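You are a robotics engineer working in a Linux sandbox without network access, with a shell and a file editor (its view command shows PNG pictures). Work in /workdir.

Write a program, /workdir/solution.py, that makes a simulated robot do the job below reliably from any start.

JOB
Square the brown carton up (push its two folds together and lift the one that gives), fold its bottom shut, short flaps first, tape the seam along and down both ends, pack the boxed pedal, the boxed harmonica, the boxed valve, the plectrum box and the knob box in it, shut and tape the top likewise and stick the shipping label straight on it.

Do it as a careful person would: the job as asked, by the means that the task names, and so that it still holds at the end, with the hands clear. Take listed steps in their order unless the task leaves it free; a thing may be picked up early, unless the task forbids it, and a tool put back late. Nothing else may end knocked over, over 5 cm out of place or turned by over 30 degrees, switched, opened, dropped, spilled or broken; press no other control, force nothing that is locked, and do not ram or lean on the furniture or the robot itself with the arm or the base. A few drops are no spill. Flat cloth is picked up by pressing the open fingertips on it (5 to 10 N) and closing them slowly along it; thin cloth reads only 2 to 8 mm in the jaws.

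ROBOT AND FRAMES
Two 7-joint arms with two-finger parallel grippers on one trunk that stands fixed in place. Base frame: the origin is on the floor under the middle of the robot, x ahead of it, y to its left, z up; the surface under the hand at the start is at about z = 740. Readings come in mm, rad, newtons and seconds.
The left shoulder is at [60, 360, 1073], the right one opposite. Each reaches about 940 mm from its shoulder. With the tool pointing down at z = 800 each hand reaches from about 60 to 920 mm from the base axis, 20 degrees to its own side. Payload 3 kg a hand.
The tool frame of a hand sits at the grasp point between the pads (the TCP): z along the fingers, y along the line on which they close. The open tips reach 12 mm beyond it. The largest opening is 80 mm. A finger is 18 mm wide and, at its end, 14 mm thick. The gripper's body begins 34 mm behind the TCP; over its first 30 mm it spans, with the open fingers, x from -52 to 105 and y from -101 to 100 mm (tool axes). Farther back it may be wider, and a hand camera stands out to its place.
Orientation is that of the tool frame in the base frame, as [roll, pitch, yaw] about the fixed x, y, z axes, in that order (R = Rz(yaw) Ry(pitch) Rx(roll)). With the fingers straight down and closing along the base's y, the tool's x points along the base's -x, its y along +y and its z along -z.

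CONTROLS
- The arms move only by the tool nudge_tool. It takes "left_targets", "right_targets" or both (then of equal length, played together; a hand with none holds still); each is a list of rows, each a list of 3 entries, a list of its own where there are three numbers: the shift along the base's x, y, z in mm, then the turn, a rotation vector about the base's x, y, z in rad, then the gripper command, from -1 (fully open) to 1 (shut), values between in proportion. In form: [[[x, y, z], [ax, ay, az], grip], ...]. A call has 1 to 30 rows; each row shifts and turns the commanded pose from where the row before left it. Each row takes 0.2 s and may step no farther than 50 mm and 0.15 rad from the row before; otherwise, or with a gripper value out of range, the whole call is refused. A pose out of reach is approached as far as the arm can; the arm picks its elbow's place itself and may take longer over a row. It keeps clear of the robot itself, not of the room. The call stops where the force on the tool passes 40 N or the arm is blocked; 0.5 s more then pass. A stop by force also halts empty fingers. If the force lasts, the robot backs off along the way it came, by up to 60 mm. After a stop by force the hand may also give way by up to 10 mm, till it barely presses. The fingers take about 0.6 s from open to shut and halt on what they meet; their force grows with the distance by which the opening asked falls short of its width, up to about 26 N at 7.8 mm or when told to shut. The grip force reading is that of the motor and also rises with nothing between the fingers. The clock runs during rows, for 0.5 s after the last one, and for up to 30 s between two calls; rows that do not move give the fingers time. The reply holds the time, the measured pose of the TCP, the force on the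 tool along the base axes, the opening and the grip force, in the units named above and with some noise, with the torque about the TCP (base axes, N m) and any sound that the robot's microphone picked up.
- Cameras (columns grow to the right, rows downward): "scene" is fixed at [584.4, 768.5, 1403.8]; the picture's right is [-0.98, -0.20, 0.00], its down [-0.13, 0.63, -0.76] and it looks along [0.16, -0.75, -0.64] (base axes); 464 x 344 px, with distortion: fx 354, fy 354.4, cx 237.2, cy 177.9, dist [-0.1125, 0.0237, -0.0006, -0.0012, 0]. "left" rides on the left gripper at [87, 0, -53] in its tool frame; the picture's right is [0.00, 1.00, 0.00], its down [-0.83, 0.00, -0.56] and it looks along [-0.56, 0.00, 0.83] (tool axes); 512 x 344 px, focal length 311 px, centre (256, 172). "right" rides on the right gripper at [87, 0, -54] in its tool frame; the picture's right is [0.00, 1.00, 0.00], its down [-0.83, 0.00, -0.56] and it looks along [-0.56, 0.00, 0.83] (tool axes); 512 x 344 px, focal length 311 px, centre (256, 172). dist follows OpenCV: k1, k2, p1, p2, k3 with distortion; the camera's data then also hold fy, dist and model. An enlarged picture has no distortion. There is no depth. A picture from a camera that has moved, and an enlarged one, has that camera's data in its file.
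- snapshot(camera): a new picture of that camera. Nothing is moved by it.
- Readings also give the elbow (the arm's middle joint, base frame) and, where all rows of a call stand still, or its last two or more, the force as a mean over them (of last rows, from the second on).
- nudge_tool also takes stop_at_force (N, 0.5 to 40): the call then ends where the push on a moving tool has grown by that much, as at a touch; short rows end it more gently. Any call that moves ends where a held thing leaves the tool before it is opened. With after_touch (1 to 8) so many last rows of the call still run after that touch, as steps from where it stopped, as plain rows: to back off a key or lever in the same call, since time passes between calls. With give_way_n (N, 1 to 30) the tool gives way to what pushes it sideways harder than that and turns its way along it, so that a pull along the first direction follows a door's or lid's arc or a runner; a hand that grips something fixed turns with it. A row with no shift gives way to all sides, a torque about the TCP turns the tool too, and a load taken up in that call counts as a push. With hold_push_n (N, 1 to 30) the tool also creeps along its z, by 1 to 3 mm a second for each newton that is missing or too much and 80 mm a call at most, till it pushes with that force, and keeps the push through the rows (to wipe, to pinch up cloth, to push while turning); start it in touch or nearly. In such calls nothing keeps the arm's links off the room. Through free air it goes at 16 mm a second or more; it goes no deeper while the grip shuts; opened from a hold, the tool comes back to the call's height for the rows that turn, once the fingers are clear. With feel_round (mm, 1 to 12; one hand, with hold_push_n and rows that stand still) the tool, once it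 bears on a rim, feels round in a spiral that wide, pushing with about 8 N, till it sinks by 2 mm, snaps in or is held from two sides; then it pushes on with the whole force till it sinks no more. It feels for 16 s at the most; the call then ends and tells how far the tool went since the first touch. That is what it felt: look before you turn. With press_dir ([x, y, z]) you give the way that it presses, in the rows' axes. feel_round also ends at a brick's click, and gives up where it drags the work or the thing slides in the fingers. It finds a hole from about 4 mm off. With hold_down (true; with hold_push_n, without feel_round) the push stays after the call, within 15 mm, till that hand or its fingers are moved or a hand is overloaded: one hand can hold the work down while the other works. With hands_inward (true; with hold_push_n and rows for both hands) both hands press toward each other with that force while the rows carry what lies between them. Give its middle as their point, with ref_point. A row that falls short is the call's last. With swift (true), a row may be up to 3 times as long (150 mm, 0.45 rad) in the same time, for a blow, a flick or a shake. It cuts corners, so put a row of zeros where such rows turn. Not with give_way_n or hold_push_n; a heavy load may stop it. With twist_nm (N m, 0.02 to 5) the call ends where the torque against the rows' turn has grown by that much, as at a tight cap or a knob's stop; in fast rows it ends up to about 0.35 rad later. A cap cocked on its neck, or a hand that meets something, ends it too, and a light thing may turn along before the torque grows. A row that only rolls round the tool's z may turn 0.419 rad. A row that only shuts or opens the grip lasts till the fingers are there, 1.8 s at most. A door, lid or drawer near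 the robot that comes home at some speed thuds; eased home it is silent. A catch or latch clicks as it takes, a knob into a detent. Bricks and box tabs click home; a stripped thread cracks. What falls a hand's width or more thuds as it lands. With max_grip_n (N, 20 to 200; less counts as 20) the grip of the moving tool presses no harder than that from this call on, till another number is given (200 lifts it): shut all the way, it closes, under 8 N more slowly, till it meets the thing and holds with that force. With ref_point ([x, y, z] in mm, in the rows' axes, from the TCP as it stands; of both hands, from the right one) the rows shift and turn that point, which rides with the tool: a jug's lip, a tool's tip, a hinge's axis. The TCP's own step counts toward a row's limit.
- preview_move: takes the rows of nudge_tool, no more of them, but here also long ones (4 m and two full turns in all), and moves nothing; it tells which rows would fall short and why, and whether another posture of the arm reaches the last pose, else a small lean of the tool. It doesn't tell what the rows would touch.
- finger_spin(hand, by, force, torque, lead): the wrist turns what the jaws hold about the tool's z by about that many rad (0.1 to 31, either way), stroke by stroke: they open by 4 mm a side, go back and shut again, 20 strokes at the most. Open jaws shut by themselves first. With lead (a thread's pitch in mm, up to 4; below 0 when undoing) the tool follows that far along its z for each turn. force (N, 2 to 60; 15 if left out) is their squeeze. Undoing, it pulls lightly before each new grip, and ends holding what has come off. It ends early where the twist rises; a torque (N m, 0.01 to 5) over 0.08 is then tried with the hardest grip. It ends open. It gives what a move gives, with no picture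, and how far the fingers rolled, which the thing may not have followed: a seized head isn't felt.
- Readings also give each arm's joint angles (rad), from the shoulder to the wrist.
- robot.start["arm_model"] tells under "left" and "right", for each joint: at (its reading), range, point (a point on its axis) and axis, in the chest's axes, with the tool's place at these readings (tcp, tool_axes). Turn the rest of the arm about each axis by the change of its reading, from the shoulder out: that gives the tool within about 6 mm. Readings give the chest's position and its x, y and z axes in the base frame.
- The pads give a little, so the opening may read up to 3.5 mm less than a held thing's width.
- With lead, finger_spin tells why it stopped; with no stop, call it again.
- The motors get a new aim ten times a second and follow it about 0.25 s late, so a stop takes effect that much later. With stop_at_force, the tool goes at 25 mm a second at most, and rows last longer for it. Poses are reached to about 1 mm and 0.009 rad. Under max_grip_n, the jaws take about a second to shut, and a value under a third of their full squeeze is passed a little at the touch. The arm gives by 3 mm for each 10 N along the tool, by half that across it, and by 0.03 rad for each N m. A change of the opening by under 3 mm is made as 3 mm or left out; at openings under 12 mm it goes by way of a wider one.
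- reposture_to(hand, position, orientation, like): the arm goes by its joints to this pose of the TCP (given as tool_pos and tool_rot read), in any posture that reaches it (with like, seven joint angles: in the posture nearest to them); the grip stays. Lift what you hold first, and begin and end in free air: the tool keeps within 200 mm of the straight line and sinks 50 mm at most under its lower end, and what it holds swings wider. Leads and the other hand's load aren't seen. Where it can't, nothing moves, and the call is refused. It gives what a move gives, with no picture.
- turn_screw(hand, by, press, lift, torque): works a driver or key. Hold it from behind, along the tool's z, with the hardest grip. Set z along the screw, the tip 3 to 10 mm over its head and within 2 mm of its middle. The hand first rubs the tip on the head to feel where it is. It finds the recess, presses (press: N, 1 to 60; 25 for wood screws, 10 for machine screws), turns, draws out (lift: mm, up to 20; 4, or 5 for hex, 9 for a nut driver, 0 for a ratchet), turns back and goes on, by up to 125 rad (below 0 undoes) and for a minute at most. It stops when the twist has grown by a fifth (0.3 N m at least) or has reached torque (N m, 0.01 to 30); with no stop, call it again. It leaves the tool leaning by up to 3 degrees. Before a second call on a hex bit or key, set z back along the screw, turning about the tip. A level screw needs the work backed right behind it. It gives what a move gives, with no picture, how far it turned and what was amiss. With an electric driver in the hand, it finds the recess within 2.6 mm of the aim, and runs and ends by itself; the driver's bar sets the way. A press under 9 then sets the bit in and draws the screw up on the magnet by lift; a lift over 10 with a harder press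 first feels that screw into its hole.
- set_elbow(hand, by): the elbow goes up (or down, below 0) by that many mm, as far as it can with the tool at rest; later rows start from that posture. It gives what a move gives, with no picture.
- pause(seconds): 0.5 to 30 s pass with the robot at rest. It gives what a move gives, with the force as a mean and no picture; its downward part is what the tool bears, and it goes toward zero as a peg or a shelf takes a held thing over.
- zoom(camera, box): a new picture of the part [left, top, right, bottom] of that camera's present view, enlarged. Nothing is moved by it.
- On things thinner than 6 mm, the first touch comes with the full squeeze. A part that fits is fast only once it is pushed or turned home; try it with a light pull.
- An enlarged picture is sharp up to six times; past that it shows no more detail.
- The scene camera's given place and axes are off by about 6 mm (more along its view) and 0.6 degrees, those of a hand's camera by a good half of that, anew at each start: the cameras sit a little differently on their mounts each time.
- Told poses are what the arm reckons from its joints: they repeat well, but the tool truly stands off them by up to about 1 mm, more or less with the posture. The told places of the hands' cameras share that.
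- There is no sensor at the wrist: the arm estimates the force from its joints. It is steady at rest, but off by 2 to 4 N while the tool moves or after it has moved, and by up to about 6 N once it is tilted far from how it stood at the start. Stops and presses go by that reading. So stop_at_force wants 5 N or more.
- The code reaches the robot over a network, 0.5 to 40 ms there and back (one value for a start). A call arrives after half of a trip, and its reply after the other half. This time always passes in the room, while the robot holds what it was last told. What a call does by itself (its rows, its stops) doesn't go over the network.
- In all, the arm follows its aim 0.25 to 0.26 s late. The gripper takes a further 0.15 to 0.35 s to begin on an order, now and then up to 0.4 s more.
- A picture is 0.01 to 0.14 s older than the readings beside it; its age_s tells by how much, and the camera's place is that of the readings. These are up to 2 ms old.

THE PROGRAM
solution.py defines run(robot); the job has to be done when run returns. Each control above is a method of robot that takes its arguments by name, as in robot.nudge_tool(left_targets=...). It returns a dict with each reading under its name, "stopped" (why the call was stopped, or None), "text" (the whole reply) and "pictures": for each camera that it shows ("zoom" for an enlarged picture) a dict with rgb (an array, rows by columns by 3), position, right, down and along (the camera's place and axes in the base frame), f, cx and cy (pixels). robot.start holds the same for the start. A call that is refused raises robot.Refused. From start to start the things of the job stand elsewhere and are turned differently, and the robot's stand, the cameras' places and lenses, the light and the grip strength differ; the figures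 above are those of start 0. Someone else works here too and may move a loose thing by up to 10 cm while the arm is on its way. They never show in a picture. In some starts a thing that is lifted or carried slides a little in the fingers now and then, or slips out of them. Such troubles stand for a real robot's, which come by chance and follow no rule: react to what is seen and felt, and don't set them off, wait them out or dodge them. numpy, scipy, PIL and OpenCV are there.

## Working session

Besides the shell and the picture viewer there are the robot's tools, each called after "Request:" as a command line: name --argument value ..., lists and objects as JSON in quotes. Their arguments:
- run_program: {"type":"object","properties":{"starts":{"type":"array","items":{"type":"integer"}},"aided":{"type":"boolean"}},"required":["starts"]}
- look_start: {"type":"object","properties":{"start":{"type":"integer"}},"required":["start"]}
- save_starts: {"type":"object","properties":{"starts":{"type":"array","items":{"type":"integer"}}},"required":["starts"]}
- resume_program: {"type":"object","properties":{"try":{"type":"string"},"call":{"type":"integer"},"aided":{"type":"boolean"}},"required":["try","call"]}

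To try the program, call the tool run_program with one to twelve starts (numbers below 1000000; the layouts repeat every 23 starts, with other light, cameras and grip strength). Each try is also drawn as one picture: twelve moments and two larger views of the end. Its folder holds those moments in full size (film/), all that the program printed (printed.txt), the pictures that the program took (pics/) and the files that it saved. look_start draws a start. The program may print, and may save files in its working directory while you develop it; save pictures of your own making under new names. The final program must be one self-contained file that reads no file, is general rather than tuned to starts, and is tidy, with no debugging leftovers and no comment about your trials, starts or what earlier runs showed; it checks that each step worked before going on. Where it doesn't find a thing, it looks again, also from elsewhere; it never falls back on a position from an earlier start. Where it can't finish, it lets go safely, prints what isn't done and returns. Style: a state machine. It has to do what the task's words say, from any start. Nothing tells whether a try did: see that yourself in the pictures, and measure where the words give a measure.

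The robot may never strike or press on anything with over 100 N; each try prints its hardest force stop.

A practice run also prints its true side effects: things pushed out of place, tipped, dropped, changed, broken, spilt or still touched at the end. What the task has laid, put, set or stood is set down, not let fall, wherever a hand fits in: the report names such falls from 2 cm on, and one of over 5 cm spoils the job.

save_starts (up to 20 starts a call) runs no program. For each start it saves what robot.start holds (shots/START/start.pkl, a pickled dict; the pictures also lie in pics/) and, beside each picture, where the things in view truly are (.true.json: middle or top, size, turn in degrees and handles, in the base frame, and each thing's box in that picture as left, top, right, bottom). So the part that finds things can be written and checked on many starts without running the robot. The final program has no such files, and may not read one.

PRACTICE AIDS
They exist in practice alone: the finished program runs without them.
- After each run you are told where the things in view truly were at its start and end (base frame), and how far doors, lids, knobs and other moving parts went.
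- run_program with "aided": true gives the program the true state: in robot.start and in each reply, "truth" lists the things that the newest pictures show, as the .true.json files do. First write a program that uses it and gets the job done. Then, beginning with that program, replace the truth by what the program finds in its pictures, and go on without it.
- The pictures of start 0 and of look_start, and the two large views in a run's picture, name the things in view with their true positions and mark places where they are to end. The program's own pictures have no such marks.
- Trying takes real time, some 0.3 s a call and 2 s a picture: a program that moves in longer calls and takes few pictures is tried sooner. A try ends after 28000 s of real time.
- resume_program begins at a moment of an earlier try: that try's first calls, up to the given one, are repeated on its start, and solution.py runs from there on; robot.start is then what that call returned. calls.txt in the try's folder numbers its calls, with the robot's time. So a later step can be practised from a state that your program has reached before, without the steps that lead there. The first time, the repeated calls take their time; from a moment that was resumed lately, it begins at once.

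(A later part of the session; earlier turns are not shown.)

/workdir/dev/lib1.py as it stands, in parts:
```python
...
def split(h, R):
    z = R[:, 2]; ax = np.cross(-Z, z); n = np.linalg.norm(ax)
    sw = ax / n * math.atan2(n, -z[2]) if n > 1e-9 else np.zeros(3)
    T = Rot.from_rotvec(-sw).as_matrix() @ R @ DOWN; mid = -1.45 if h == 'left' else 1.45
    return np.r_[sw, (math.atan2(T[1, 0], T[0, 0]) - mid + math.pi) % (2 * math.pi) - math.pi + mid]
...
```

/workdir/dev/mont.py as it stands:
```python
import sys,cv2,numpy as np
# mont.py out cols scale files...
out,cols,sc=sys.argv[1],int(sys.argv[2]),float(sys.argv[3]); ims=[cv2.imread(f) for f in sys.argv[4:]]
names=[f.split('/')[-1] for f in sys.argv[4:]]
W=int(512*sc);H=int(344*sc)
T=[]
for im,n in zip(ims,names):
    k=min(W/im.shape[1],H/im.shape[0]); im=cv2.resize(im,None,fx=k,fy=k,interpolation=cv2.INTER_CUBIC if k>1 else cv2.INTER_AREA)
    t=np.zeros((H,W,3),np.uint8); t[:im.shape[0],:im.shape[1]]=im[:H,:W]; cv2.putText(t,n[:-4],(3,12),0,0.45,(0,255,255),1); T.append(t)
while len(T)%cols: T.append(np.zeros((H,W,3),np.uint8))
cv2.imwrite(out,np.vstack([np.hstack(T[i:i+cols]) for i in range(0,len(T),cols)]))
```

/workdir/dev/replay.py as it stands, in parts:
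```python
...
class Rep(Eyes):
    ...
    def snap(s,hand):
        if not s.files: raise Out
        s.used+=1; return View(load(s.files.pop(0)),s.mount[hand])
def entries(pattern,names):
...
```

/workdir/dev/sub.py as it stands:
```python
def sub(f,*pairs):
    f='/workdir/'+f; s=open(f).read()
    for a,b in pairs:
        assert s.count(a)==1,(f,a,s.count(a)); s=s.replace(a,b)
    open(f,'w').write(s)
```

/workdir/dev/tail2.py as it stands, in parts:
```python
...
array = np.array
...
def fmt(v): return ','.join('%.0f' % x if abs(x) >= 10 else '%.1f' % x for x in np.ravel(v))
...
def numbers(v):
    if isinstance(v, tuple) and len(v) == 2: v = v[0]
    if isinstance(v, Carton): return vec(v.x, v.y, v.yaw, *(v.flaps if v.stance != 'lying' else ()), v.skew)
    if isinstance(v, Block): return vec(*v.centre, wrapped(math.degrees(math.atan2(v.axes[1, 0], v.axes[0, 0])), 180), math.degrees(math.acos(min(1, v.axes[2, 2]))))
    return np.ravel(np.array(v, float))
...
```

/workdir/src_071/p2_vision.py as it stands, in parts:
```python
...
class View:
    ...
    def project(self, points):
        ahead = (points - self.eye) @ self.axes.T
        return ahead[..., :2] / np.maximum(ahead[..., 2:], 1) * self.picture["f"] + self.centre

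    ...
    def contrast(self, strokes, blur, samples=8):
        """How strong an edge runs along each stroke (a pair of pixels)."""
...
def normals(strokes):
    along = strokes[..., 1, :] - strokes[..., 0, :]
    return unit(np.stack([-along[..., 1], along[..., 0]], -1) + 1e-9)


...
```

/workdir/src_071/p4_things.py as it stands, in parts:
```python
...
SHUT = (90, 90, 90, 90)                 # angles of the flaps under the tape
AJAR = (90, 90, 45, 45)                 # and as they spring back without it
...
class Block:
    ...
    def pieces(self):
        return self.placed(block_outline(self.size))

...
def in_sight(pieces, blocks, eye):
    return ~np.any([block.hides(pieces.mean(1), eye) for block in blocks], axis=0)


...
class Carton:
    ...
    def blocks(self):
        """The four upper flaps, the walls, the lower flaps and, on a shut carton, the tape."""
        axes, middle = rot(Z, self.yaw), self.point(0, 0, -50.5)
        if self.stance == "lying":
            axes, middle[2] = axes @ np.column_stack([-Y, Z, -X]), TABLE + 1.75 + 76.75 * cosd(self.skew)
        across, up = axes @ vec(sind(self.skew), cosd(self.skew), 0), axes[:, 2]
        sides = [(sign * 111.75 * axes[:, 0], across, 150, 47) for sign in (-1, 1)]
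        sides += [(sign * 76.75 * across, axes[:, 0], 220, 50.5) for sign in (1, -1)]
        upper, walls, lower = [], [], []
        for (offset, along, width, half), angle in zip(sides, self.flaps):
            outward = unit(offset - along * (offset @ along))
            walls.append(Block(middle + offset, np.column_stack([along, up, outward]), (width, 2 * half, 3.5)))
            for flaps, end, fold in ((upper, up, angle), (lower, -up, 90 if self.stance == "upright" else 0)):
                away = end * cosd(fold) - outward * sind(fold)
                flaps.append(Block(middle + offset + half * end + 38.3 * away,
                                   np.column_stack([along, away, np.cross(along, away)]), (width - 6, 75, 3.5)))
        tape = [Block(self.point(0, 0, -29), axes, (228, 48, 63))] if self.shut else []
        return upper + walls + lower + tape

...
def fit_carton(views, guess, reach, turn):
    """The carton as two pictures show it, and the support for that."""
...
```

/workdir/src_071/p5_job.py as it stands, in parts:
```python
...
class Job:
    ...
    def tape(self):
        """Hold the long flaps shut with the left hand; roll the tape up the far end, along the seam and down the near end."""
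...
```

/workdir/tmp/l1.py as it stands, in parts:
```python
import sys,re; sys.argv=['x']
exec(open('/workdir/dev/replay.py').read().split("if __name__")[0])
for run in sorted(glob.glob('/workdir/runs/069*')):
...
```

```bash
cd /workdir && echo == 26; cut -c1-170 runs/071_start26/log.txt | sed -n '/ pick/,$p' | head -90; echo == 40;  cut -c1-190 runs/071_start40/log.txt | grep -B6 -A28 'roller does not'
```

```text
== 26
[428] 992s pick
     see carton  660,-15,-6.6,-40,-40,-56,-55,1.9 err 4.1,0.3,-0.6,-0.5,1.5,-0.4,0.3,-0.0  #431 x2
     see goods boxed pedal 827,296,761,90,1.0 err 1.7,0.8,-2.6,-0.2,1.0  #437 x2
[446] 1023s stow
     see goods boxed pedal 665,-5.9,760,84,0.5  #457 x2
[460] 1050s pick
     see carton  660,-15,-6.5,-40,-40,-56,-55,2.0 err 4.3,0.5,-0.5,-0.6,1.9,-0.4,0.6,0.1  #463 x2
     see goods boxed harmonica 747,296,752,90,0.2 err 1.8,1.1,-5.2,-0.1,0.2  #469 x2
[478] 1082s stow
SETBACK [480] stow: stopped in row 15 (left hand): the held thing left the tool; the commanded pose is now the measured one
[482] 1091s pick
     see carton  660,-15,-6.5,-40,-39,-56,-56,2.1 err 4.1,0.5,-0.5,-0.4,2.1,-0.3,-0.1,0.1  #485 x2
     see goods boxed harmonica 774,170,749,8.9,0.4 err 1.0,-0.8,-6.5,-0.1,0.4 BAD #491 x5
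[509] 1134s stow
     see goods boxed harmonica 682,0.3,763,80,5.8 err -1.0,1.3,2.3,1.0,5.8  #520 x2
[523] 1160s pick
     see carton  651,-17,-5.5,-39,-39,-70,-54,2.1 err 3.9,0.8,-0.5,-0.2,1.9,0.7,1.1,-0.0  #526 x2
     see goods boxed valve 677,296,753,90,0.2 err 2.5,0.8,-5.9,-0.2,0.2  #532 x2
[541] 1190s stow
     see goods boxed valve 650,-7.4,790,85,0.5  #552 x2
[555] 1216s pick
     see carton  651,-17,-5.5,-40,-40,-70,-55,2.0 err 4.0,0.8,-0.5,-0.3,1.4,0.6,0.3,-0.1  #558 x2
     see goods plectrum box 607,339,755,90,0.2  #564 x2
[573] 1243s stow
SETBACK [575] stow: stopped in row 4 (left hand): the held thing left the tool; the commanded pose is now the measured one
[577] 1251s pick
     see carton  651,-17,-5.5,-40,-40,-70,-55,2.0 err 4.1,0.8,-0.5,-0.4,1.5,0.6,0.2,-0.1  #580 x2
     see goods plectrum box 607,337,751,89,0.3 err 1.4,1.1,-5.3,-0.2,0.3  #586 x3
[598] 1284s stow
     see goods plectrum box 653,-28,816,84,0.1  #609 x2
[612] 1310s pick
     see carton  651,-17,-5.5,-39,-40,-70,-55,1.9 err 4.1,0.8,-0.5,-0.3,1.7,0.7,0.3,-0.0  #615 x2
     see goods knob box 607,255,760,-90,0.7  #621 x2
[630] 1339s stow
     see goods knob box 656,15,818,84,0.6  #641 x2
[644] 1364s pick
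[644] 1364s spread_long
     see carton  651,-17,-5.5,-39,-40,-70,-55,2.0 err 3.9,0.8,-0.5,-0.3,1.4,0.5,0.0,0.0  #647 x2
[650] 1370s fold_short
     see carton  654,-17,-6.7,91,89,-70,-55,1.5 err 4.8,0.2,-0.7,-0.6,2.5,0.4,1.1,-0.5  #666 x2
[669] 1435s fold_long
     see carton  653,-21,-5.0,91,89,31,47,1.6 err 3.5,0.8,0.0,-0.6,2.1,0.3,0.4,0.1  #680 x2
[683] 1480s fold_long
     see carton  653,-22,-4.5,91,90,33,47,1.7 err 3.8,0.9,-0.5,0.2,2.7,0.2,0.4,0.2  #694 x2
[697] 1523s fold_long
     see carton  653,-23,-3.9,91,90,34,47,1.7 err 3.6,0.6,0.1,-0.6,2.5,0.5,0.4,-0.0  #709 x4
[718] 1577s fold_long
     see carton  653,-23,-3.2,91,89,35,44,1.3 err 3.6,0.5,-0.2,-0.0,1.6,0.3,-2.4,-0.4  #729 x2
== 40
[176] 422s fold_long
     see carton  667,-29,-7.0,92,89,44,45,-2.3  #187 x2
[190] 468s take_gun
     see carton  667,-29,-7.1,93,90,44,45,-2.1  #193 x2
     see gun  737,-326,0.3  #200 x1
[208] 506s tape
SETBACK [227] tape: the roller does not meet the carton
[230] 545s return_gun
SETBACK [232] return_gun: stopped in row 23 (right hand): the held thing left the tool; the commanded pose is now the measured one
[234] 558s check_tape
     see carton  658,-29,-8.1,87,90,51,52,-0.5 err 1.4,1.1,-0.1,-4.7,2.4,-0.3,0.5,1.6  #237 x2
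[240] 567s tidy_gun
     see gun  814,-336,14  #244 x1
[244] 578s rescue_gun
     see carton  658,-29,-8.1,92,89,51,52,0.0  #248 x2
     see fallen_gun  814,-336,766 x 9.7,2.3,-0.2 z 0.2,0.0,10.0 bbox 783,-354,769 true 782,-353,769 yaw 13 tilt 0  #255 x3
[261] 605s lay_gun
[274] 655s tidy_gun
     see gun  736,-326,0.5  #277 x1
[277] 660s take_gun
     see carton  658,-29,-8.1,92,89,51,52,-0.1  #281 x2
     see gun  736,-326,0.5  #288 x1
[296] 698s tape
[351] 811s return_gun
[359] 828s check_tape
     see carton  661,-30,-7.1,90,90,90,90,-0.1  #362 x2
     see tape_cover  1.0,1.0,1.0  #368 x2
[371] 848s tidy_gun
     see gun  739,-324,0.8  #375 x1
[375] 857s turn_upright
     see carton  661,-30,-7.2,90,90,90,90,-0.1  #379 x2
[397] 918s turn
     see carton  664,-22,-8.2,-0.0,-0.3,0.9,-1.1,-0.2  #401 x2
[404] 931s spread_long
     see carton  664,-22,-8.2,-0.4,-0.3,0.8,0.8,-0.0  #407 x2
```

```bash
cd /workdir && cat dev/pics.py; python3 dev/pics.py 071_start31 3 1 57 60 81 84 105 108 111 114 117 2>&1 | tail -3; grep -c . runs/071_start31/vision.txt; python3 - <<'EOF'
for l in open('/workdir/runs/071_start31/vision.txt'):
    if "'name': 'carton'" in l: print(l[:330])
EOF
```

```text
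"""pictures of a run by call number: pics(run) -> {call: path}; CLI: pics.py run cols scale call call ... -> tmp/m.png"""
import glob, sys, os, json, numpy as np
from PIL import Image
def pics(run):
    run=run if os.path.isdir(run) else '/workdir/runs/'+run
    F=sorted((f for f in glob.glob(run+'/pics/*.png') if not os.path.basename(f).startswith('000')),key=lambda f:int(os.path.basename(f).split('_')[0]))
    C=[int(l.split()[0]) for l in open(run+'/calls.txt') if l.split()[-1] in('snapshot','zoom')]
    return dict(zip(C[len(C)-len(F):],F))
def load(path):
    d={k:np.array(v) if isinstance(v,list) else v for k,v in json.load(open(path[:-3]+'json')).items()}; d['rgb']=np.array(Image.open(path).convert('RGB')); return d
if __name__=='__main__':
    P=pics(sys.argv[1]); os.system('rm -f /workdir/tmp/m.png; python3 /workdir/dev/mont.py /workdir/tmp/m.png %s %s '%tuple(sys.argv[2:4])+' '.join(P[int(c)] for c in sys.argv[4:]))
14
{'name': 'carton', 'args': (Carton(x=np.float64(667.9649459640552), y=np.float64(-14.442265229910612), yaw=np.float64(1.6538255912714215), stance='lying', flaps=(0, 0, 0, 0), skew=64),), 'pics': [(57, 'left'), (60, 'left'), (63, 'left'), (66, 'left')], 'mount': {'left': array([ 0.6087,  0.7564, -7.4657, -0.0568,  0.1516, -0.0618
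{'name': 'carton', 'args': (Carton(x=np.float64(663.2650523437853), y=np.float64(52.78964729902316), yaw=np.float64(1.3175704700116042), stance='lying', flaps=(0, 0, 0, 0), skew=-2),), 'pics': [(81, 'left'), (84, 'left'), (87, 'left'), (90, 'left')], 'mount': {'left': array([ 0.6087,  0.7564, -7.4657, -0.0568,  0.1516, -0.0618])
{'name': 'carton', 'args': (Carton(x=np.float64(668.7009431892525), y=np.float64(94.64824111481013), yaw=np.float64(4.560643953853864), stance='lying', flaps=(0, 0, 0, 0), skew=-2),), 'pics': [(105, 'left'), (108, 'left'), (111, 'left'), (114, 'left'), (117, 'left'), (120, 'left')], 'mount': {'left': array([ 0.6087,  0.7564, -7.
{'name': 'carton', 'args': (Carton(x=np.float64(668.7009431892525), y=np.float64(94.64824111481013), yaw=np.float64(4.560643953853864), stance='lying', flaps=(0, 0, 0, 0), skew=-2),), 'pics': [(134, 'left'), (137, 'left'), (140, 'left'), (143, 'left'), (146, 'left'), (149, 'left')], 'mount': {'left': array([ 0.6087,  0.7564, -7.
```

```bash
cd /workdir && python3 dev/pics.py 071_start31 3 1 57 60 66 81 84 90 105 108 120
```

```text
(no output)
```

View /workdir/tmp/m.png

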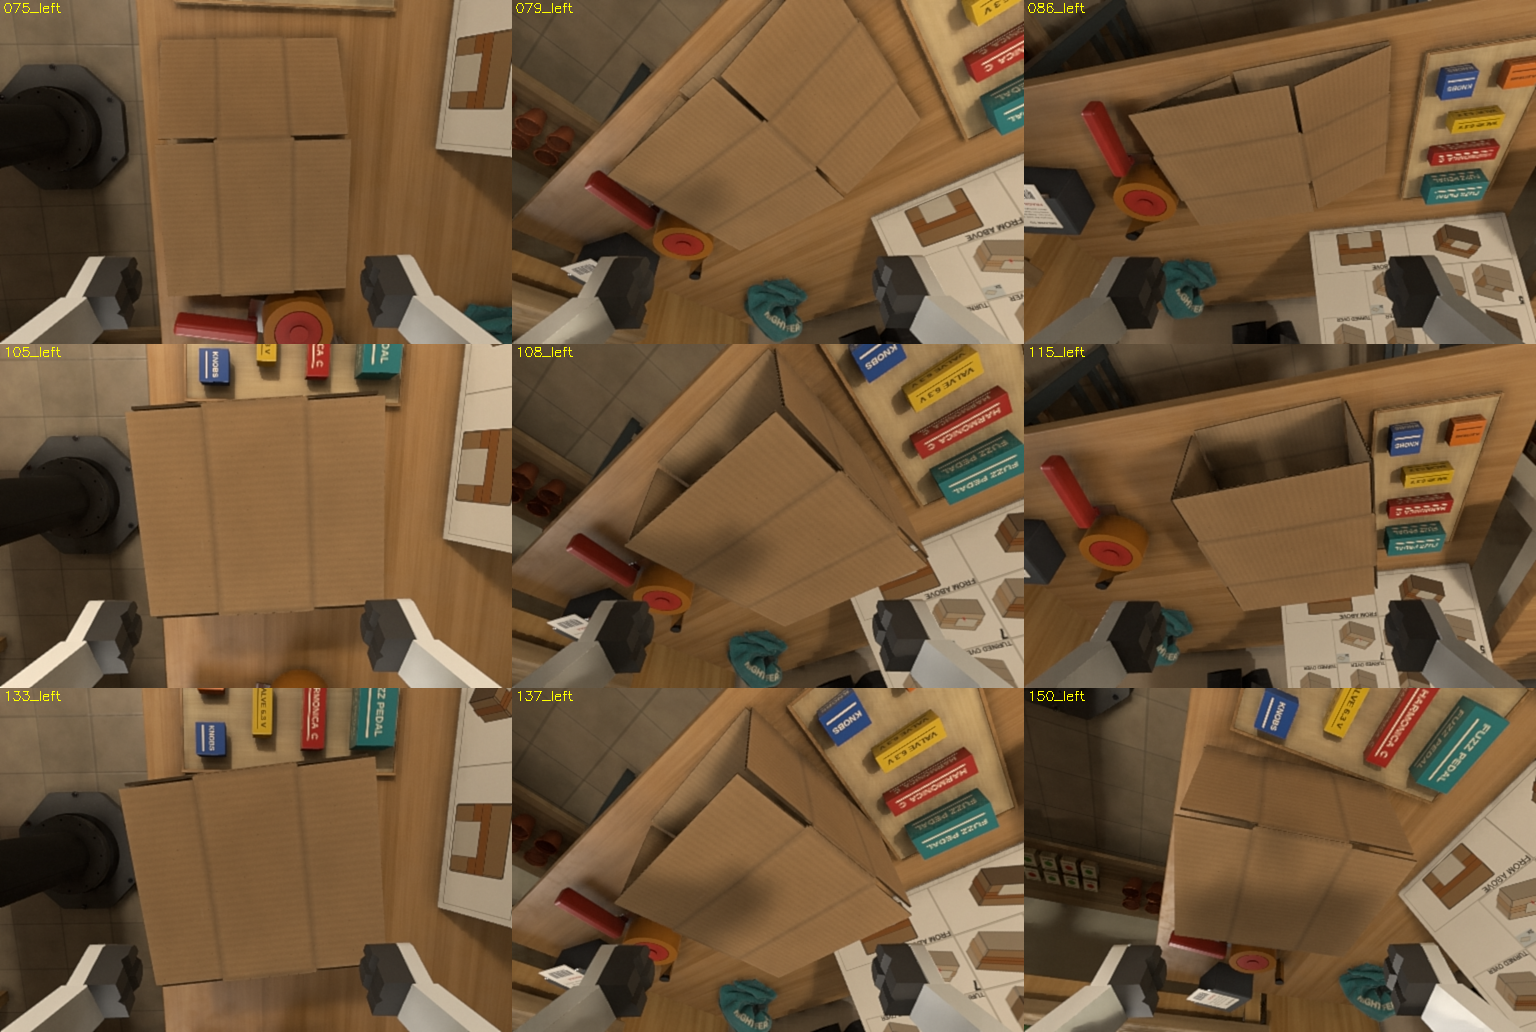

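```bash
cd /workdir && cat > dev/c1.py <<'EOF'
import sys; sys.argv=[sys.argv[0]]+sys.argv[1:]
exec(open('/workdir/dev/replay.py').read().split("if __name__")[0])
from PIL import Image, ImageDraw
ims=[]
for e,E in entries(sys.argv[1],['carton']):
    if str(e['call']) not in sys.argv[2:]: continue
    g=e['args'][0]; T=e['truth']; print(e['call'],'guess',fmt(numbers(g)),'true',fmt(numbers(T)))
    guesses=[g]
    for reach,turn in ((21,6),(120,30),(120,90)):
        if len(E.files)<2: break
        views=[E.snap('left'),E.snap('left')]
        for t in guesses+[T]:
            c,s=fit_carton(views,t,reach if t is not T else 6,turn if t is not T else 2); print('   ',reach,'T' if t is T else t.skew,fmt(numbers(c)),'%.2f'%s)
        if g.stance=='lying': guesses=[replace(g,skew=k) for k in (0,30,62)]
        for v in views:
            im=Image.fromarray(v.picture['rgb']); d=ImageDraw.Draw(im); B=T.blocks(); P=np.vstack([b.pieces() for b in B]); S=v.project(P[in_sight(P,B,v.eye)])
            sh=np.linspace(-1.5,1.5,13); st=v.contrast(S+sh[:,None,None,None]*normals(S)[:,None],0.9).max(0)
            for s,k in zip(S,st): d.line([tuple(s[0]),tuple(s[1])],fill=(0,255,0) if k>0.03 else (255,255,0) if k>0.012 else (255,0,255))
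            ims.append(im)
W=Image.new('RGB',(512*3,344*((len(ims)+2)//3)))
for i,im in enumerate(ims): W.paste(im,(512*(i%3),344*(i//3)))
W.save('/workdir/tmp/m.png')
EOF
python3 dev/c1.py 071_start31 81 105
```

```text
81 guess 663,53,1.3,-2.0 true 670,65,3.0,-2.2
    21 -2 670,67,3.7,-1.0 0.53
    21 T 670,65,3.5,-2.5 0.63
    120 0 670,81,4.6,10.0 0.58
    120 30 712,159,-15,52 0.23
    120 62 650,172,4.1,62 0.33
    120 T 671,66,3.8,-3.2 0.58
105 guess 669,95,4.6,-2.0 true 674,84,6.0,-1.6
    21 -2 672,84,6.7,-2.1 0.48
    21 T 672,86,6.8,-0.5 0.46
    120 0 673,90,6.7,2.2 0.52
    120 30 766,210,-5.2,48 0.26
    120 62 648,199,-15,67 0.24
    120 T 673,87,7.0,-0.3 0.52
    120 0 624,25,93,-2.2 0.17
    120 30 601,-9.6,94,28 0.16
    120 62 560,85,6.2,56 0.23
    120 T 672,86,6.1,-0.0 0.45
```

View /workdir/tmp/m.png

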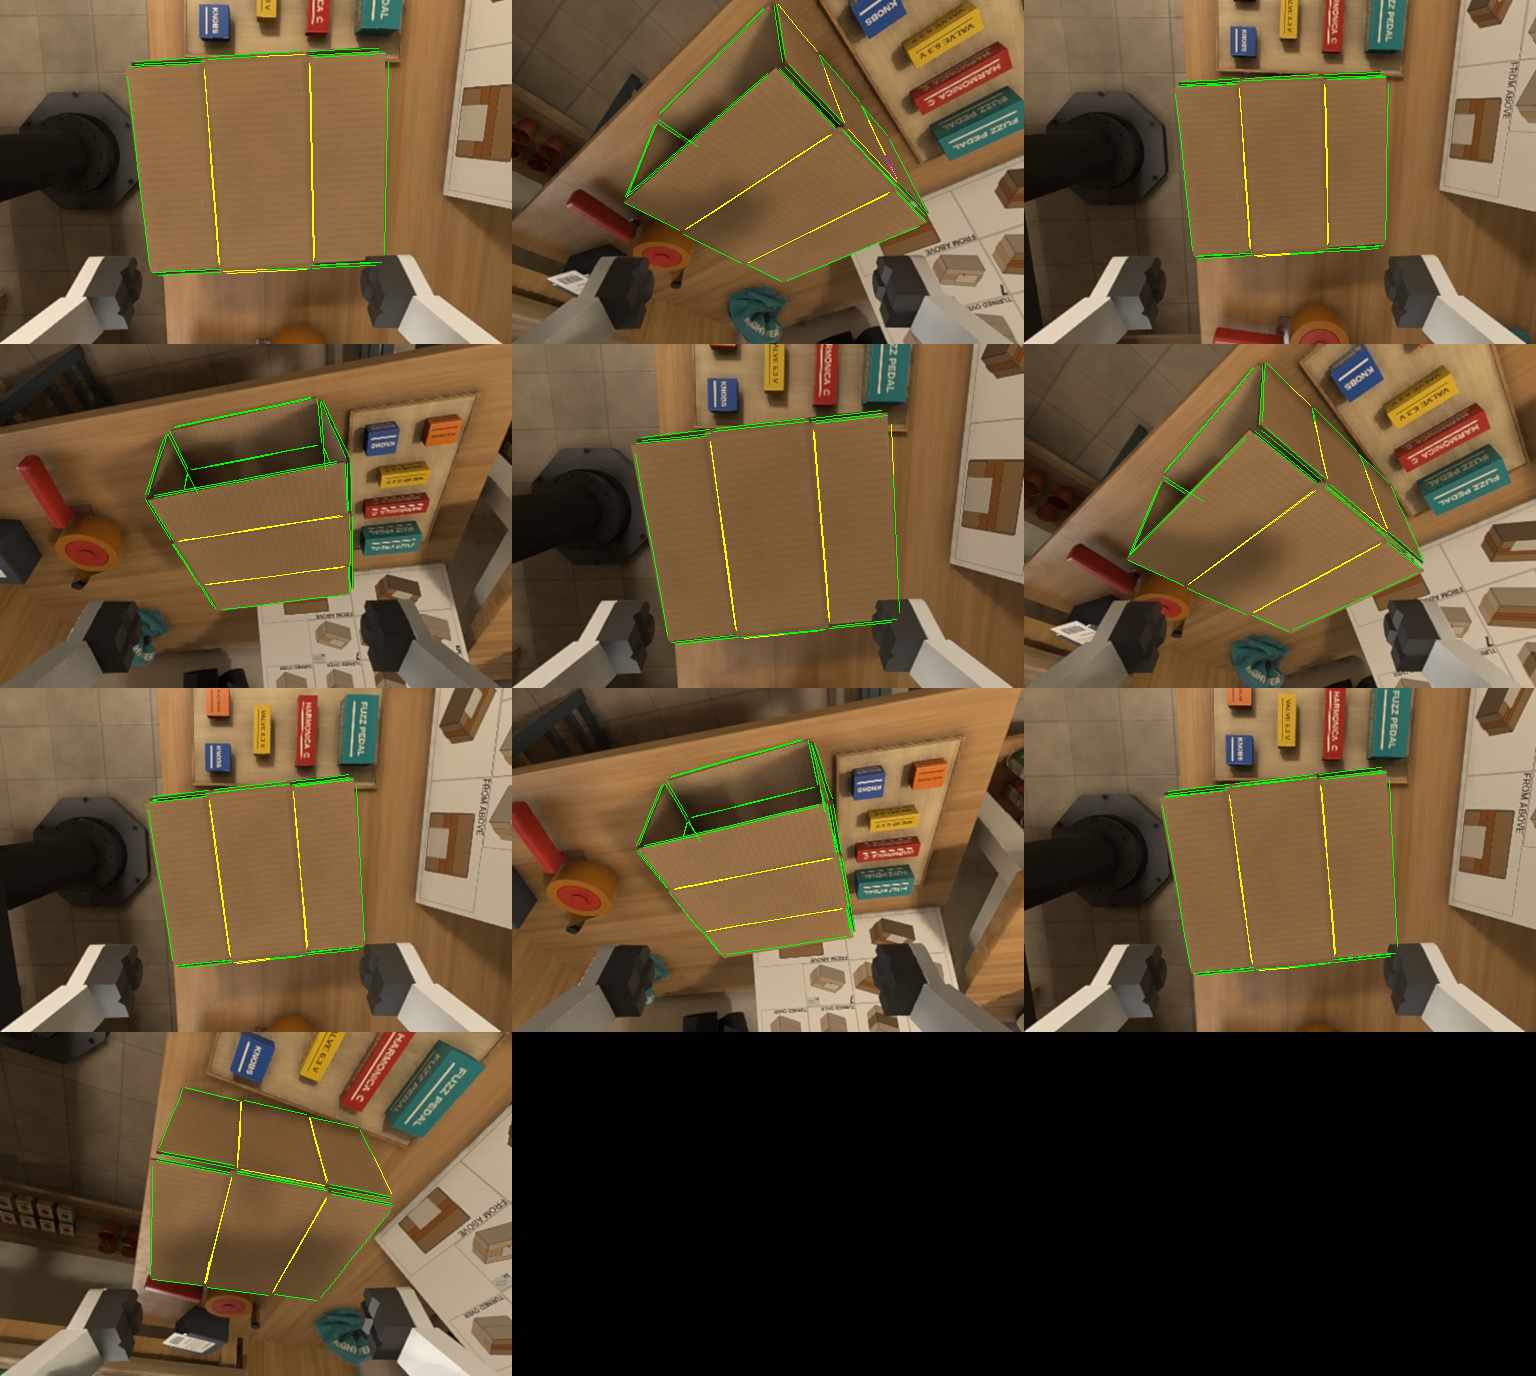

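```bash
cd /workdir && cat > dev/c2.py <<'EOF'
import sys
exec(open('/workdir/dev/replay.py').read().split("if __name__")[0])
for e,E in entries(sys.argv[1],['carton']):
    g=e['args'][0]; T=e['truth']
    if (g.stance=='lying')!=(sys.argv[2]=='lying') or T is None or len(E.files)<2: continue
    views=[E.snap('left'),E.snap('left')]
    guesses=[g]+([replace(g,flaps=AJAR if g.shut else SHUT)] if min(g.flaps[2:])>30 else [])
    c,s=max((fit_carton(views,t,21,6) for t in guesses),key=lambda f:f[1])
    print(e['run'],e['call'],g.stance[:3],'%.2f'%s,fmt(numbers(c)),'err',fmt(numbers(c)-numbers(T)),'n',len(e['pics']),flush=True)
EOF
(timeout 560 python3 dev/c2.py '07*' lying > tmp/l1.txt &  timeout 560 python3 dev/c2.py '06[5-9]*' lying > tmp/l2.txt; wait); cat tmp/l1.txt tmp/l2.txt | sort -k4 -n | awk '{print}' | head -45; cat tmp/l1.txt tmp/l2.txt | wc -l
```

```text
068_start8 58 lyi 0.44 665,-21,-0.0,63 err -4.1,0.9,-0.0,-3.1 n 2
068_start17 75 lyi 0.45 668,31,2.1,-3.3 err 1.5,0.0,-0.9,-1.2 n 4
068_start15 94 lyi 0.48 667,66,1.5,0.0 err 0.4,2.4,0.5,2.2 n 4
069_start24 58 lyi 0.48 667,-46,0.1,64 err 1.1,2.2,0.1,-1.2 n 4
071_start31 105 lyi 0.48 672,84,6.7,-2.1 err -1.4,-0.3,0.7,-0.5 n 6
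068_start15 76 lyi 0.49 669,49,1.3,-13 err 1.6,-15,0.3,-10 n 4
071_start27 58 lyi 0.49 667,80,0.7,65 err 0.8,0.9,-0.3,-0.6 n 4
071_start38 60 lyi 0.49 665,-18,-0.7,64 err 1.0,1.9,0.3,-1.5 n 4
068_start22 58 lyi 0.50 665,-4.1,0.0,64 err 0.7,2.9,0.0,-1.6 n 2
069_start30 110 lyi 0.50 668,9.4,2.8,-1.1 err 1.0,-2.6,-0.2,1.1 n 4
068_start20 57 lyi 0.51 662,-65,0.1,60 err -2.9,2.2,0.1,-5.9 n 2
071_start26 77 lyi 0.51 670,60,1.8,-2.9 err 2.2,-0.1,-0.2,-0.7 n 4
071_start31 57 lyi 0.51 665,-15,1.6,63 err -4.3,4.0,0.6,-2.0 n 4
068_start11 77 lyi 0.52 714,116,2.5,-0.6 err -3.3,4.3,-0.5,1.6 n 2
068_start17 109 lyi 0.52 671,30,2.5,-3.5 err 3.9,-0.4,-0.5,-1.4 n 4
071_start26 128 lyi 0.52 671,60,1.5,-1.8 err 3.3,0.4,-0.5,0.4 n 2
068_start11 89 lyi 0.53 714,118,2.7,0.5 err -3.1,5.6,-0.3,2.7 n 4
068_start15 58 lyi 0.53 661,-17,-0.3,60 err -4.1,1.8,-0.3,-5.9 n 2
068_start9 94 lyi 0.53 668,167,1.8,0.5 err -1.5,3.4,-0.2,2.7 n 4
069_start33 58 lyi 0.53 666,-24,0.3,65 err 1.2,1.8,0.3,-0.8 n 4
071_start31 81 lyi 0.53 670,67,3.7,-1.0 err 0.0,2.0,0.7,1.2 n 4
069_start27 58 lyi 0.54 666,80,0.2,64 err -0.9,1.2,-0.8,-1.2 n 4
069_start36 58 lyi 0.54 715,-67,-1.1,65 err 0.8,0.4,-0.1,-1.5 n 2
071_start31 134 lyi 0.54 673,84,6.5,-2.0 err -1.2,-0.2,0.5,-0.4 n 6
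068_start3 77 lyi 0.55 664,60,1.4,0.1 err -3.8,3.1,0.4,2.3 n 2
068_start5 58 lyi 0.55 665,-11,0.9,62 err -3.2,2.9,-0.1,-3.9 n 2
069_start44 57 lyi 0.55 671,-124,1.2,65 err 2.8,1.1,0.2,-0.3 n 4
071_start28 58 lyi 0.55 668,-9.4,0.9,64 err 0.4,1.5,-0.1,-1.2 n 2
071_start30 61 lyi 0.55 668,-71,-0.1,64 err 1.4,0.2,-0.1,-1.4 n 2
068_start2 76 lyi 0.56 667,22,1.9,-1.9 err -0.6,0.6,-0.1,0.3 n 4
068_start3 58 lyi 0.56 668,-23,0.3,65 err 1.6,-0.5,0.3,-0.5 n 2
068_start9 76 lyi 0.56 668,167,1.3,-0.3 err -2.4,2.8,-0.7,1.9 n 4
069_start33 82 lyi 0.56 667,58,2.6,-2.2 err -0.6,0.0,0.6,-0.0 n 2
071_start32 58 lyi 0.56 666,78,0.2,64 err 0.5,0.9,0.2,-1.4 n 2
071_start34 58 lyi 0.56 717,32,-0.3,65 err 2.5,3.4,-0.3,-0.9 n 2
071_start40 59 lyi 0.56 669,-51,-0.1,65 err 3.9,1.2,-0.1,-0.8 n 2
069_start30 58 lyi 0.57 667,-70,0.8,65 err 0.8,-0.8,-0.2,-0.1 n 2
069_start44 93 lyi 0.57 669,-43,2.8,-2.8 err -0.3,-0.1,-0.2,-0.6 n 2
071_start25 75 lyi 0.57 670,22,2.4,-2.2 err 1.8,0.1,-0.6,0.0 n 2
071_start26 58 lyi 0.57 670,-21,-0.1,65 err 3.5,2.7,-0.1,-0.7 n 2
071_start38 84 lyi 0.57 668,61,1.0,-2.2 err 1.1,-0.4,0.0,-0.0 n 2
068_start22 76 lyi 0.58 662,74,2.0,-2.2 err -4.2,0.5,-0.0,0.0 n 4
068_start5 76 lyi 0.58 665,67,2.6,-1.2 err -2.5,0.6,-0.4,0.9 n 4
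068_start8 76 lyi 0.58 673,57,1.6,-2.1 err 1.9,-1.8,-0.4,-0.0 n 2
069_start23 105 lyi 0.58 720,58,2.6,-2.4 err 0.9,1.0,0.6,-0.2 n 2
109
```

```bash
cd /workdir && cat > /tmp/e2.py <<'EOF'
exec(open('dev/sub.py').read())
sub('src/p4_things.py',
('''        """The four upper flaps, the walls, the lower flaps and, on a shut carton, the tape."""''',
 '''        """The four upper flaps, the walls, the lower flaps and, on a shut carton, the tape.

        A lying carton has its flaps in line with its walls, and each side is one block.
        """'''),
('''            walls.append(Block(middle + offset, np.column_stack([along, up, outward]), (width, 2 * half, 3.5)))
''','''            walls.append(Block(middle + offset, np.column_stack([along, up, outward]), (width, 2 * half, 3.5)))
            if self.stance == "lying":
                walls[-1] = replace(walls[-1], size=(width - 3, 2 * (half + 75.8), 3.5))
                continue
'''))
EOF
python3 /tmp/e2.py; cp tmp/l1.txt tmp/l1o.txt; cp tmp/l2.txt tmp/l2o.txt
(timeout 560 python3 dev/c2.py '07*' lying > tmp/l1.txt &  timeout 560 python3 dev/c2.py '06[5-9]*' lying > tmp/l2.txt; wait); cat tmp/l1.txt tmp/l2.txt | sort -k4 -n | head -12
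cat > dev/st.py <<'EOF'
import sys,numpy as np
for fs in sys.argv[1:]:
    L=[l.split() for f in fs.split(',') for l in open(f)]
    S=np.array([float(l[3]) for l in L]); E=np.array([[float(x) for x in l[6].split(',')] for l in L])
    print(fs,len(L),'support pct',np.percentile(S,[0,5,25,50,100]).round(2),'mean',E.mean(0).round(1),'sd',E.std(0).round(1),'max',np.abs(E).max(0))
EOF
python3 dev/st.py tmp/l1o.txt,tmp/l2o.txt tmp/l1.txt,tmp/l2.txt
```

```text
068_start16 55 lyi 0.44 648,-114,-5.0,63 err -8.6,1.8,0.0,-3.5 n 2
069_start24 94 lyi 0.47 668,34,2.1,-3.2 err 0.4,0.0,0.1,-1.0 n 2
068_start5 94 lyi 0.49 668,70,2.0,-1.1 err 0.2,2.8,-1.0,1.0 n 2
071_start26 77 lyi 0.49 669,64,2.3,-0.2 err 1.4,3.7,0.3,2.0 n 4
068_start8 76 lyi 0.50 671,60,0.5,-0.5 err 0.6,1.0,-1.5,1.6 n 2
071_start38 84 lyi 0.50 667,60,1.2,-3.5 err 0.2,-1.2,0.2,-1.3 n 2
068_start11 58 lyi 0.51 711,32,0.5,63 err -4.8,3.9,-0.5,-2.5 n 2
071_start31 105 lyi 0.51 672,84,6.0,-2.3 err -1.8,-0.4,0.0,-0.7 n 6
068_start15 76 lyi 0.52 667,66,1.2,-0.0 err 0.0,2.2,0.2,2.2 n 4
069_start24 82 lyi 0.52 668,34,2.0,-3.7 err 0.5,-0.4,0.0,-1.5 n 2
071_start38 96 lyi 0.52 667,60,1.2,-3.7 err 0.1,-1.4,0.2,-1.5 n 2
068_start16 73 lyi 0.53 664,-35,-3.3,-2.5 err -1.9,-0.4,-0.3,-0.3 n 2
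tmp/l1o.txt,tmp/l2o.txt 109 support pct [0.44 0.49 0.55 0.6  0.76] mean [-0.3  0.5 -0.  -0.5] sd [2.1 2.1 0.4 1.5] max [ 4.9 15.   0.9 10. ]
tmp/l1.txt,tmp/l2.txt 109 support pct [0.44 0.5  0.56 0.64 0.87] mean [-0.1  0.6 -0.  -0.5] sd [1.4 1.6 0.4 1.3] max [8.6 8.7 1.5 6.6]
```

```bash
cd /workdir && cp tmp/l1.txt tmp/l1a.txt; cp tmp/l2.txt tmp/l2a.txt; cat > /tmp/e2.py <<'EOF'
exec(open('dev/sub.py').read())
sub('src/p4_things.py',
('''                walls[-1] = replace(walls[-1], size=(width - 3, 2 * (half + 75.8), 3.5))
''','''                walls[-1] = Block(middle + offset + 1.5 * outward, walls[-1].axes, (width + 1, 2 * (half + 75.8), 0))
'''))
EOF
python3 /tmp/e2.py
(timeout 560 python3 dev/c2.py '07*' lying > tmp/l1.txt &  timeout 560 python3 dev/c2.py '06[5-9]*' lying > tmp/l2.txt; wait); cat tmp/l1.txt tmp/l2.txt | sort -k4 -n | head -8
python3 dev/st.py tmp/l1a.txt,tmp/l2a.txt tmp/l1.txt,tmp/l2.txt
```

```text
068_start3 77 lyi 0.34 667,60,1.2,2.0 err -0.9,2.8,0.2,4.2 n 2
068_start5 58 lyi 0.42 664,-12,-1.1,59 err -4.6,1.9,-2.1,-6.3 n 2
068_start11 58 lyi 0.44 710,34,0.0,58 err -6.2,6.3,-1.0,-7.9 n 2
068_start8 76 lyi 0.46 671,63,1.7,4.7 err -0.0,3.9,-0.3,6.8 n 2
071_start31 81 lyi 0.47 668,65,3.6,-0.7 err -1.4,-0.3,0.6,1.5 n 4
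071_start38 84 lyi 0.47 667,60,1.2,-1.2 err 0.3,-1.4,0.2,1.0 n 2
068_start22 110 lyi 0.49 665,75,2.2,0.1 err -0.7,0.6,0.2,2.3 n 4
068_start5 76 lyi 0.49 668,69,3.1,-0.7 err 0.5,1.7,0.1,1.4 n 4
tmp/l1a.txt,tmp/l2a.txt 109 support pct [0.44 0.5  0.56 0.64 0.87] mean [-0.1  0.6 -0.  -0.5] sd [1.4 1.6 0.4 1.3] max [8.6 8.7 1.5 6.6]
tmp/l1.txt,tmp/l2.txt 109 support pct [0.34 0.48 0.58 0.63 0.82] mean [-0.5  0.8  0.  -0.9] sd [1.7 2.7 0.5 2.7] max [ 6.2 12.   2.1  9. ]
```

```bash
cd /workdir && cat > /tmp/e2.py <<'EOF'
exec(open('dev/sub.py').read())
sub('src/p4_things.py',
('''                walls[-1] = Block(middle + offset + 1.5 * outward, walls[-1].axes, (width + 1, 2 * (half + 75.8), 0))
''','''                walls[-1] = replace(walls[-1], size=(width - 3, 2 * (half + 75.8), 3.5))
'''))
EOF
python3 /tmp/e2.py
cat > dev/c3.py <<'EOF'
import sys
exec(open('/workdir/dev/replay.py').read().split("if __name__")[0])
rng=np.random.default_rng(1)
for k,(e,E) in enumerate(entries(sys.argv[1],['carton'])):
    g=e['args'][0]; T=e['truth']
    if (g.stance=='lying')!=(sys.argv[2]=='lying') or T is None or len(E.files)<2 or k%int(sys.argv[3]): continue
    views=[E.snap('left'),E.snap('left')]
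    a=rng.uniform(0,6.28); r=rng.uniform(25,70); g=replace(g,x=g.x+r*np.cos(a),y=g.y+r*np.sin(a),yaw=g.yaw+rng.uniform(-8,8))
    guesses=[g]+([replace(g,flaps=AJAR if g.shut else SHUT)] if min(g.flaps[2:])>30 else [])
    c,s=max((fit_carton(views,t,21,6) for t in guesses),key=lambda f:f[1])
    print(e['run'],e['call'],g.stance[:3],'%.2f'%s,fmt(numbers(c)),'err',fmt(numbers(c)-numbers(T)),'BAD' if np.abs(numbers(c)-numbers(T))[:3].max()>8 else 'ok',flush=True)
EOF
(timeout 400 python3 dev/c3.py '0[67][91]*' lying 1 > tmp/l1.txt &  timeout 400 python3 dev/c2.py '071*' other > tmp/l2.txt; wait); grep BAD tmp/l1.txt | sort -k4 -n -r | head -12; grep -c BAD tmp/l1.txt; sort -k4 -n tmp/l2.txt | head -24; wc -l tmp/l2.txt
```

```text
061_start0 57 lyi 0.57 685,-25,-0.3,65 err -33,2.5,-0.3,-2.0 BAD
071_start30 61 lyi 0.54 627,-71,0.1,64 err -40,0.2,0.1,-1.5 BAD
069_start24 58 lyi 0.54 637,-46,0.3,65 err -29,1.8,0.3,-0.8 BAD
071_start40 59 lyi 0.51 638,-50,-0.2,65 err -27,1.6,-0.2,-1.1 BAD
071_start25 57 lyi 0.51 636,-59,0.4,64 err -31,2.0,-0.6,-1.1 BAD
069_start37 76 lyi 0.47 684,81,1.3,-2.4 err 16,1.0,-0.7,-0.2 BAD
071_start38 60 lyi 0.46 698,-19,-0.7,64 err 34,0.5,0.3,-1.3 BAD
071_start26 58 lyi 0.45 686,-21,-0.1,64 err 20,2.5,-0.1,-1.0 BAD
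069_start44 57 lyi 0.45 696,-122,1.1,64 err 28,2.6,0.1,-1.1 BAD
061_start4 58 lyi 0.45 663,90,0.0,60 err -5.7,10.0,0.0,-5.8 BAD
071_start36 76 lyi 0.43 665,11,0.7,-1.8 err -51,-2.0,-0.3,0.4 BAD
069_start29 81 lyi 0.43 669,52,3.3,-4.9 err -1.7,35,0.3,-2.7 BAD
62
071_start30 549 upr 0.30 653,-16,-8.6,3.2,-10,3.9,-7.4,-0.9 err -7.1,8.2,-0.6,3.2,-10,3.9,-7.4,-0.9 n 6
071_start25 121 bot 0.45 655,-60,-90,-2.0,-0.5,-0.2,-0.0,0.1 err 0.1,-2.7,0.4,-2.0,-0.5,-0.2,-0.0,0.1 n 4
071_start30 470 bot 0.48 667,-26,-8.3,90,90,90,90,-0.3 err 4.1,-2.3,-0.3,0.0,0.0,0.0,0.0,1.1 n 4
071_start30 520 bot 0.48 661,-27,-7.7,78,87,-0.3,26,-0.2 err 1.2,-2.8,-0.7,-12,-2.7,-90,-64,1.1 n 4
071_start25 139 bot 0.52 657,-26,-8.9,-1.5,-1.6,-0.3,0.3,-0.4 err -0.8,-0.1,0.1,-1.5,-1.6,-0.3,0.3,-0.4 n 4
071_start26 709 upr 0.54 653,-22,-3.9,91,89,34,46,1.7 err 3.8,1.8,0.1,-0.0,2.0,1.1,-0.0,-0.0 n 4
071_start26 144 bot 0.55 658,-13,-90,-0.0,0.6,0.3,0.0,-0.0 err 2.1,0.5,0.0,-0.0,0.6,0.3,0.0,-0.0 n 2
071_start26 156 bot 0.55 663,-16,-8.3,0.3,-0.1,0.5,-0.1,0.2 err 1.1,0.7,-0.3,0.2,-0.1,0.5,-0.1,0.2 n 4
071_start26 168 bot 0.55 663,-17,-8.4,0.3,-0.2,0.1,0.1,0.3 err 1.2,0.1,-0.4,0.2,-0.2,0.1,0.1,0.2 n 4
071_start25 328 upr 0.57 659,-24,-7.3,-0.1,-0.2,0.4,1.1,1.8 err 3.1,-0.5,-0.3,-0.1,-0.2,-0.3,0.3,0.6 n 2
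071_start27 338 upr 0.57 658,34,-7.6,0.1,-0.3,0.1,0.8,1.5 err 0.8,-1.4,0.4,0.1,-0.3,-0.2,0.2,1.5 n 2
071_start25 322 upr 0.58 660,-25,-7.3,-0.2,0.1,0.3,1.4,1.3 err 3.2,-0.7,-0.3,-0.2,0.1,-0.4,0.6,1.3 n 2
071_start25 151 bot 0.59 656,-26,-8.9,-0.2,-0.4,-0.4,-0.4,-0.8 err -1.7,0.1,0.1,-0.2,-0.4,-0.4,-0.4,-0.0 n 2
071_start27 128 bot 0.60 655,36,-89,0.4,-0.5,0.1,-0.2,0.2 err -0.2,-1.1,-0.4,0.4,-0.5,0.1,-0.2,0.2 n 2
071_start27 684 upr 0.60 650,63,0.4,90,90,90,90,1.5 err 0.5,-1.0,0.4,-1.8,-5.6,-0.5,-0.3,-0.1 n 2
071_start25 199 bot 0.61 659,-26,-6.4,90,91,48,43,-1.6 err -1.9,0.7,-0.4,-0.6,2.4,1.5,-2.3,-0.8 n 2
071_start25 350 upr 0.61 658,-25,-7.4,-0.2,-0.5,-55,-54,2.1 err 2.7,0.2,-0.4,-0.2,-0.5,-0.6,1.3,0.1 n 2
071_start26 666 upr 0.61 654,-17,-6.7,91,89,-70,-55,1.5 err 4.8,0.2,-0.7,-0.6,2.5,0.4,1.1,-0.5 n 2
071_start26 680 upr 0.61 653,-21,-5.0,91,89,31,47,1.6 err 3.5,0.8,0.0,-0.6,2.1,0.3,0.4,0.1 n 2
071_start26 694 upr 0.61 653,-22,-4.5,91,90,33,47,1.7 err 3.8,0.9,-0.5,0.2,2.7,0.2,0.4,0.2 n 2
071_start27 344 upr 0.61 659,34,-7.5,0.3,-0.1,0.3,0.4,1.9 err 0.9,-1.1,0.5,0.3,-0.1,-0.0,-0.2,0.5 n 2
071_start27 568 upr 0.61 649,38,-9.3,84,98,-55,-54,1.7 err 2.0,-1.0,-0.3,0.1,1.8,-0.5,0.7,-0.3 n 2
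071_start25 300 bot 0.62 660,-26,-5.9,90,90,90,90,-2.0 err -3.2,0.3,0.1,-0.7,-0.2,-0.3,-0.2,0.0 n 2
071_start26 190 bot 0.62 662,-15,-8.1,0.4,-0.4,-55,-55,0.8 err 1.8,1.1,-0.1,0.3,-0.4,-0.1,0.9,0.6 n 2
124 tmp/l2.txt
```

```bash
cd /workdir && python3 dev/pics.py 071_start30 3 1 350 353 356 395 398 401; grep -E '^(313|314|315|35[7-9]|360|38[0-3]|40[2-5]) ' runs/071_start30/trace.txt | cut -c1-230
```

```text
313 711s tape:632 rep l[ 500  420 1080] F[0 2 0] o79.8 g0 q[-0.06 -0.32 -0.07  2.39 -0.03  1.07 -0.12] r[ 694 -233  985] F[ 2  2 -2] o22.0 g34 q[-0.58  0.5   0.59  1.97  1.34  1.04  0.26] 
314 713s return_gun:645 nud r[ 662 -273  938] F[3 1 0] o0.0 g27 q[-0.47  0.49  0.46  1.9   0.7   1.07 -0.06] stopped in row 8 (right hand): the held thing left the tool; the commanded pose is now the measured 
315 715s back_off:139 nud r[ 664 -284 1009] F[1 1 0] o0.0 g27 q[-0.5   0.38  0.46  1.86  0.7   1.2   0.01] 
357 789s come_to:670 nud r[ 686 -195  910] F[1 2 0] o0.0 g24 q[ 0.09  0.49  0.18  1.83 -0.12  0.83 -1.2 ] 
358 792s topple_gun:705 nud r[ 685 -196  850] F[0 0 0] o0.0 g25 q[ 0.1   0.59  0.17  1.84 -0.15  0.72 -1.18] 
359 798s topple_gun:706 nud r[ 683 -280  850] F[0 0 1] o0.0 g24 q[-0.02  0.54  0.16  1.92 -0.13  0.69 -1.32] 
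360 800s topple_gun:707 nud r[ 682 -280  971] F[1 3 1] o0.0 g25 q[-0.05  0.34  0.19  1.88 -0.09  0.92 -1.35] 
380 837s come_to:670 nud r[ 682 -267  910] F[1 2 0] o0.0 g27 q[-0.06  0.44  0.22  1.91 -0.13  0.8  -0.93] 
381 840s topple_gun:705 nud r[ 682 -268  850] F[1 0 1] o0.0 g26 q[-0.04  0.55  0.2   1.91 -0.17  0.69 -0.91] 
382 847s topple_gun:706 nud r[ 650 -347  851] F[2 1 2] o0.0 g27 q[-0.16  0.46  0.19  2.07 -0.14  0.62 -1.04] 
383 848s topple_gun:707 nud r[ 650 -347  970] F[2 1 0] o0.0 g27 q[-0.19  0.24  0.22  2.03 -0.07  0.87 -1.09] 
402 887s come_to:670 nud r[ 592 -403  908] F[ 0 -1  1] o0.0 g26 q[-0.32  0.21  0.24  2.27 -0.09  0.67  0.68] 
403 890s topple_gun:705 nud r[ 592 -402  849] F[1 0 0] o0.0 g27 q[-0.3   0.34  0.21  2.28 -0.14  0.54  0.72] 
404 896s topple_gun:706 nud r[ 647 -335  849] F[1 0 1] o0.0 g26 q[-0.17  0.46  0.21  2.08 -0.17  0.63  0.85] 
405 897s topple_gun:707 nud r[ 647 -336  967] F[ 1  0 -1] o0.0 g26 q[-0.19  0.24  0.24  2.04 -0.08  0.87  0.79] 
```

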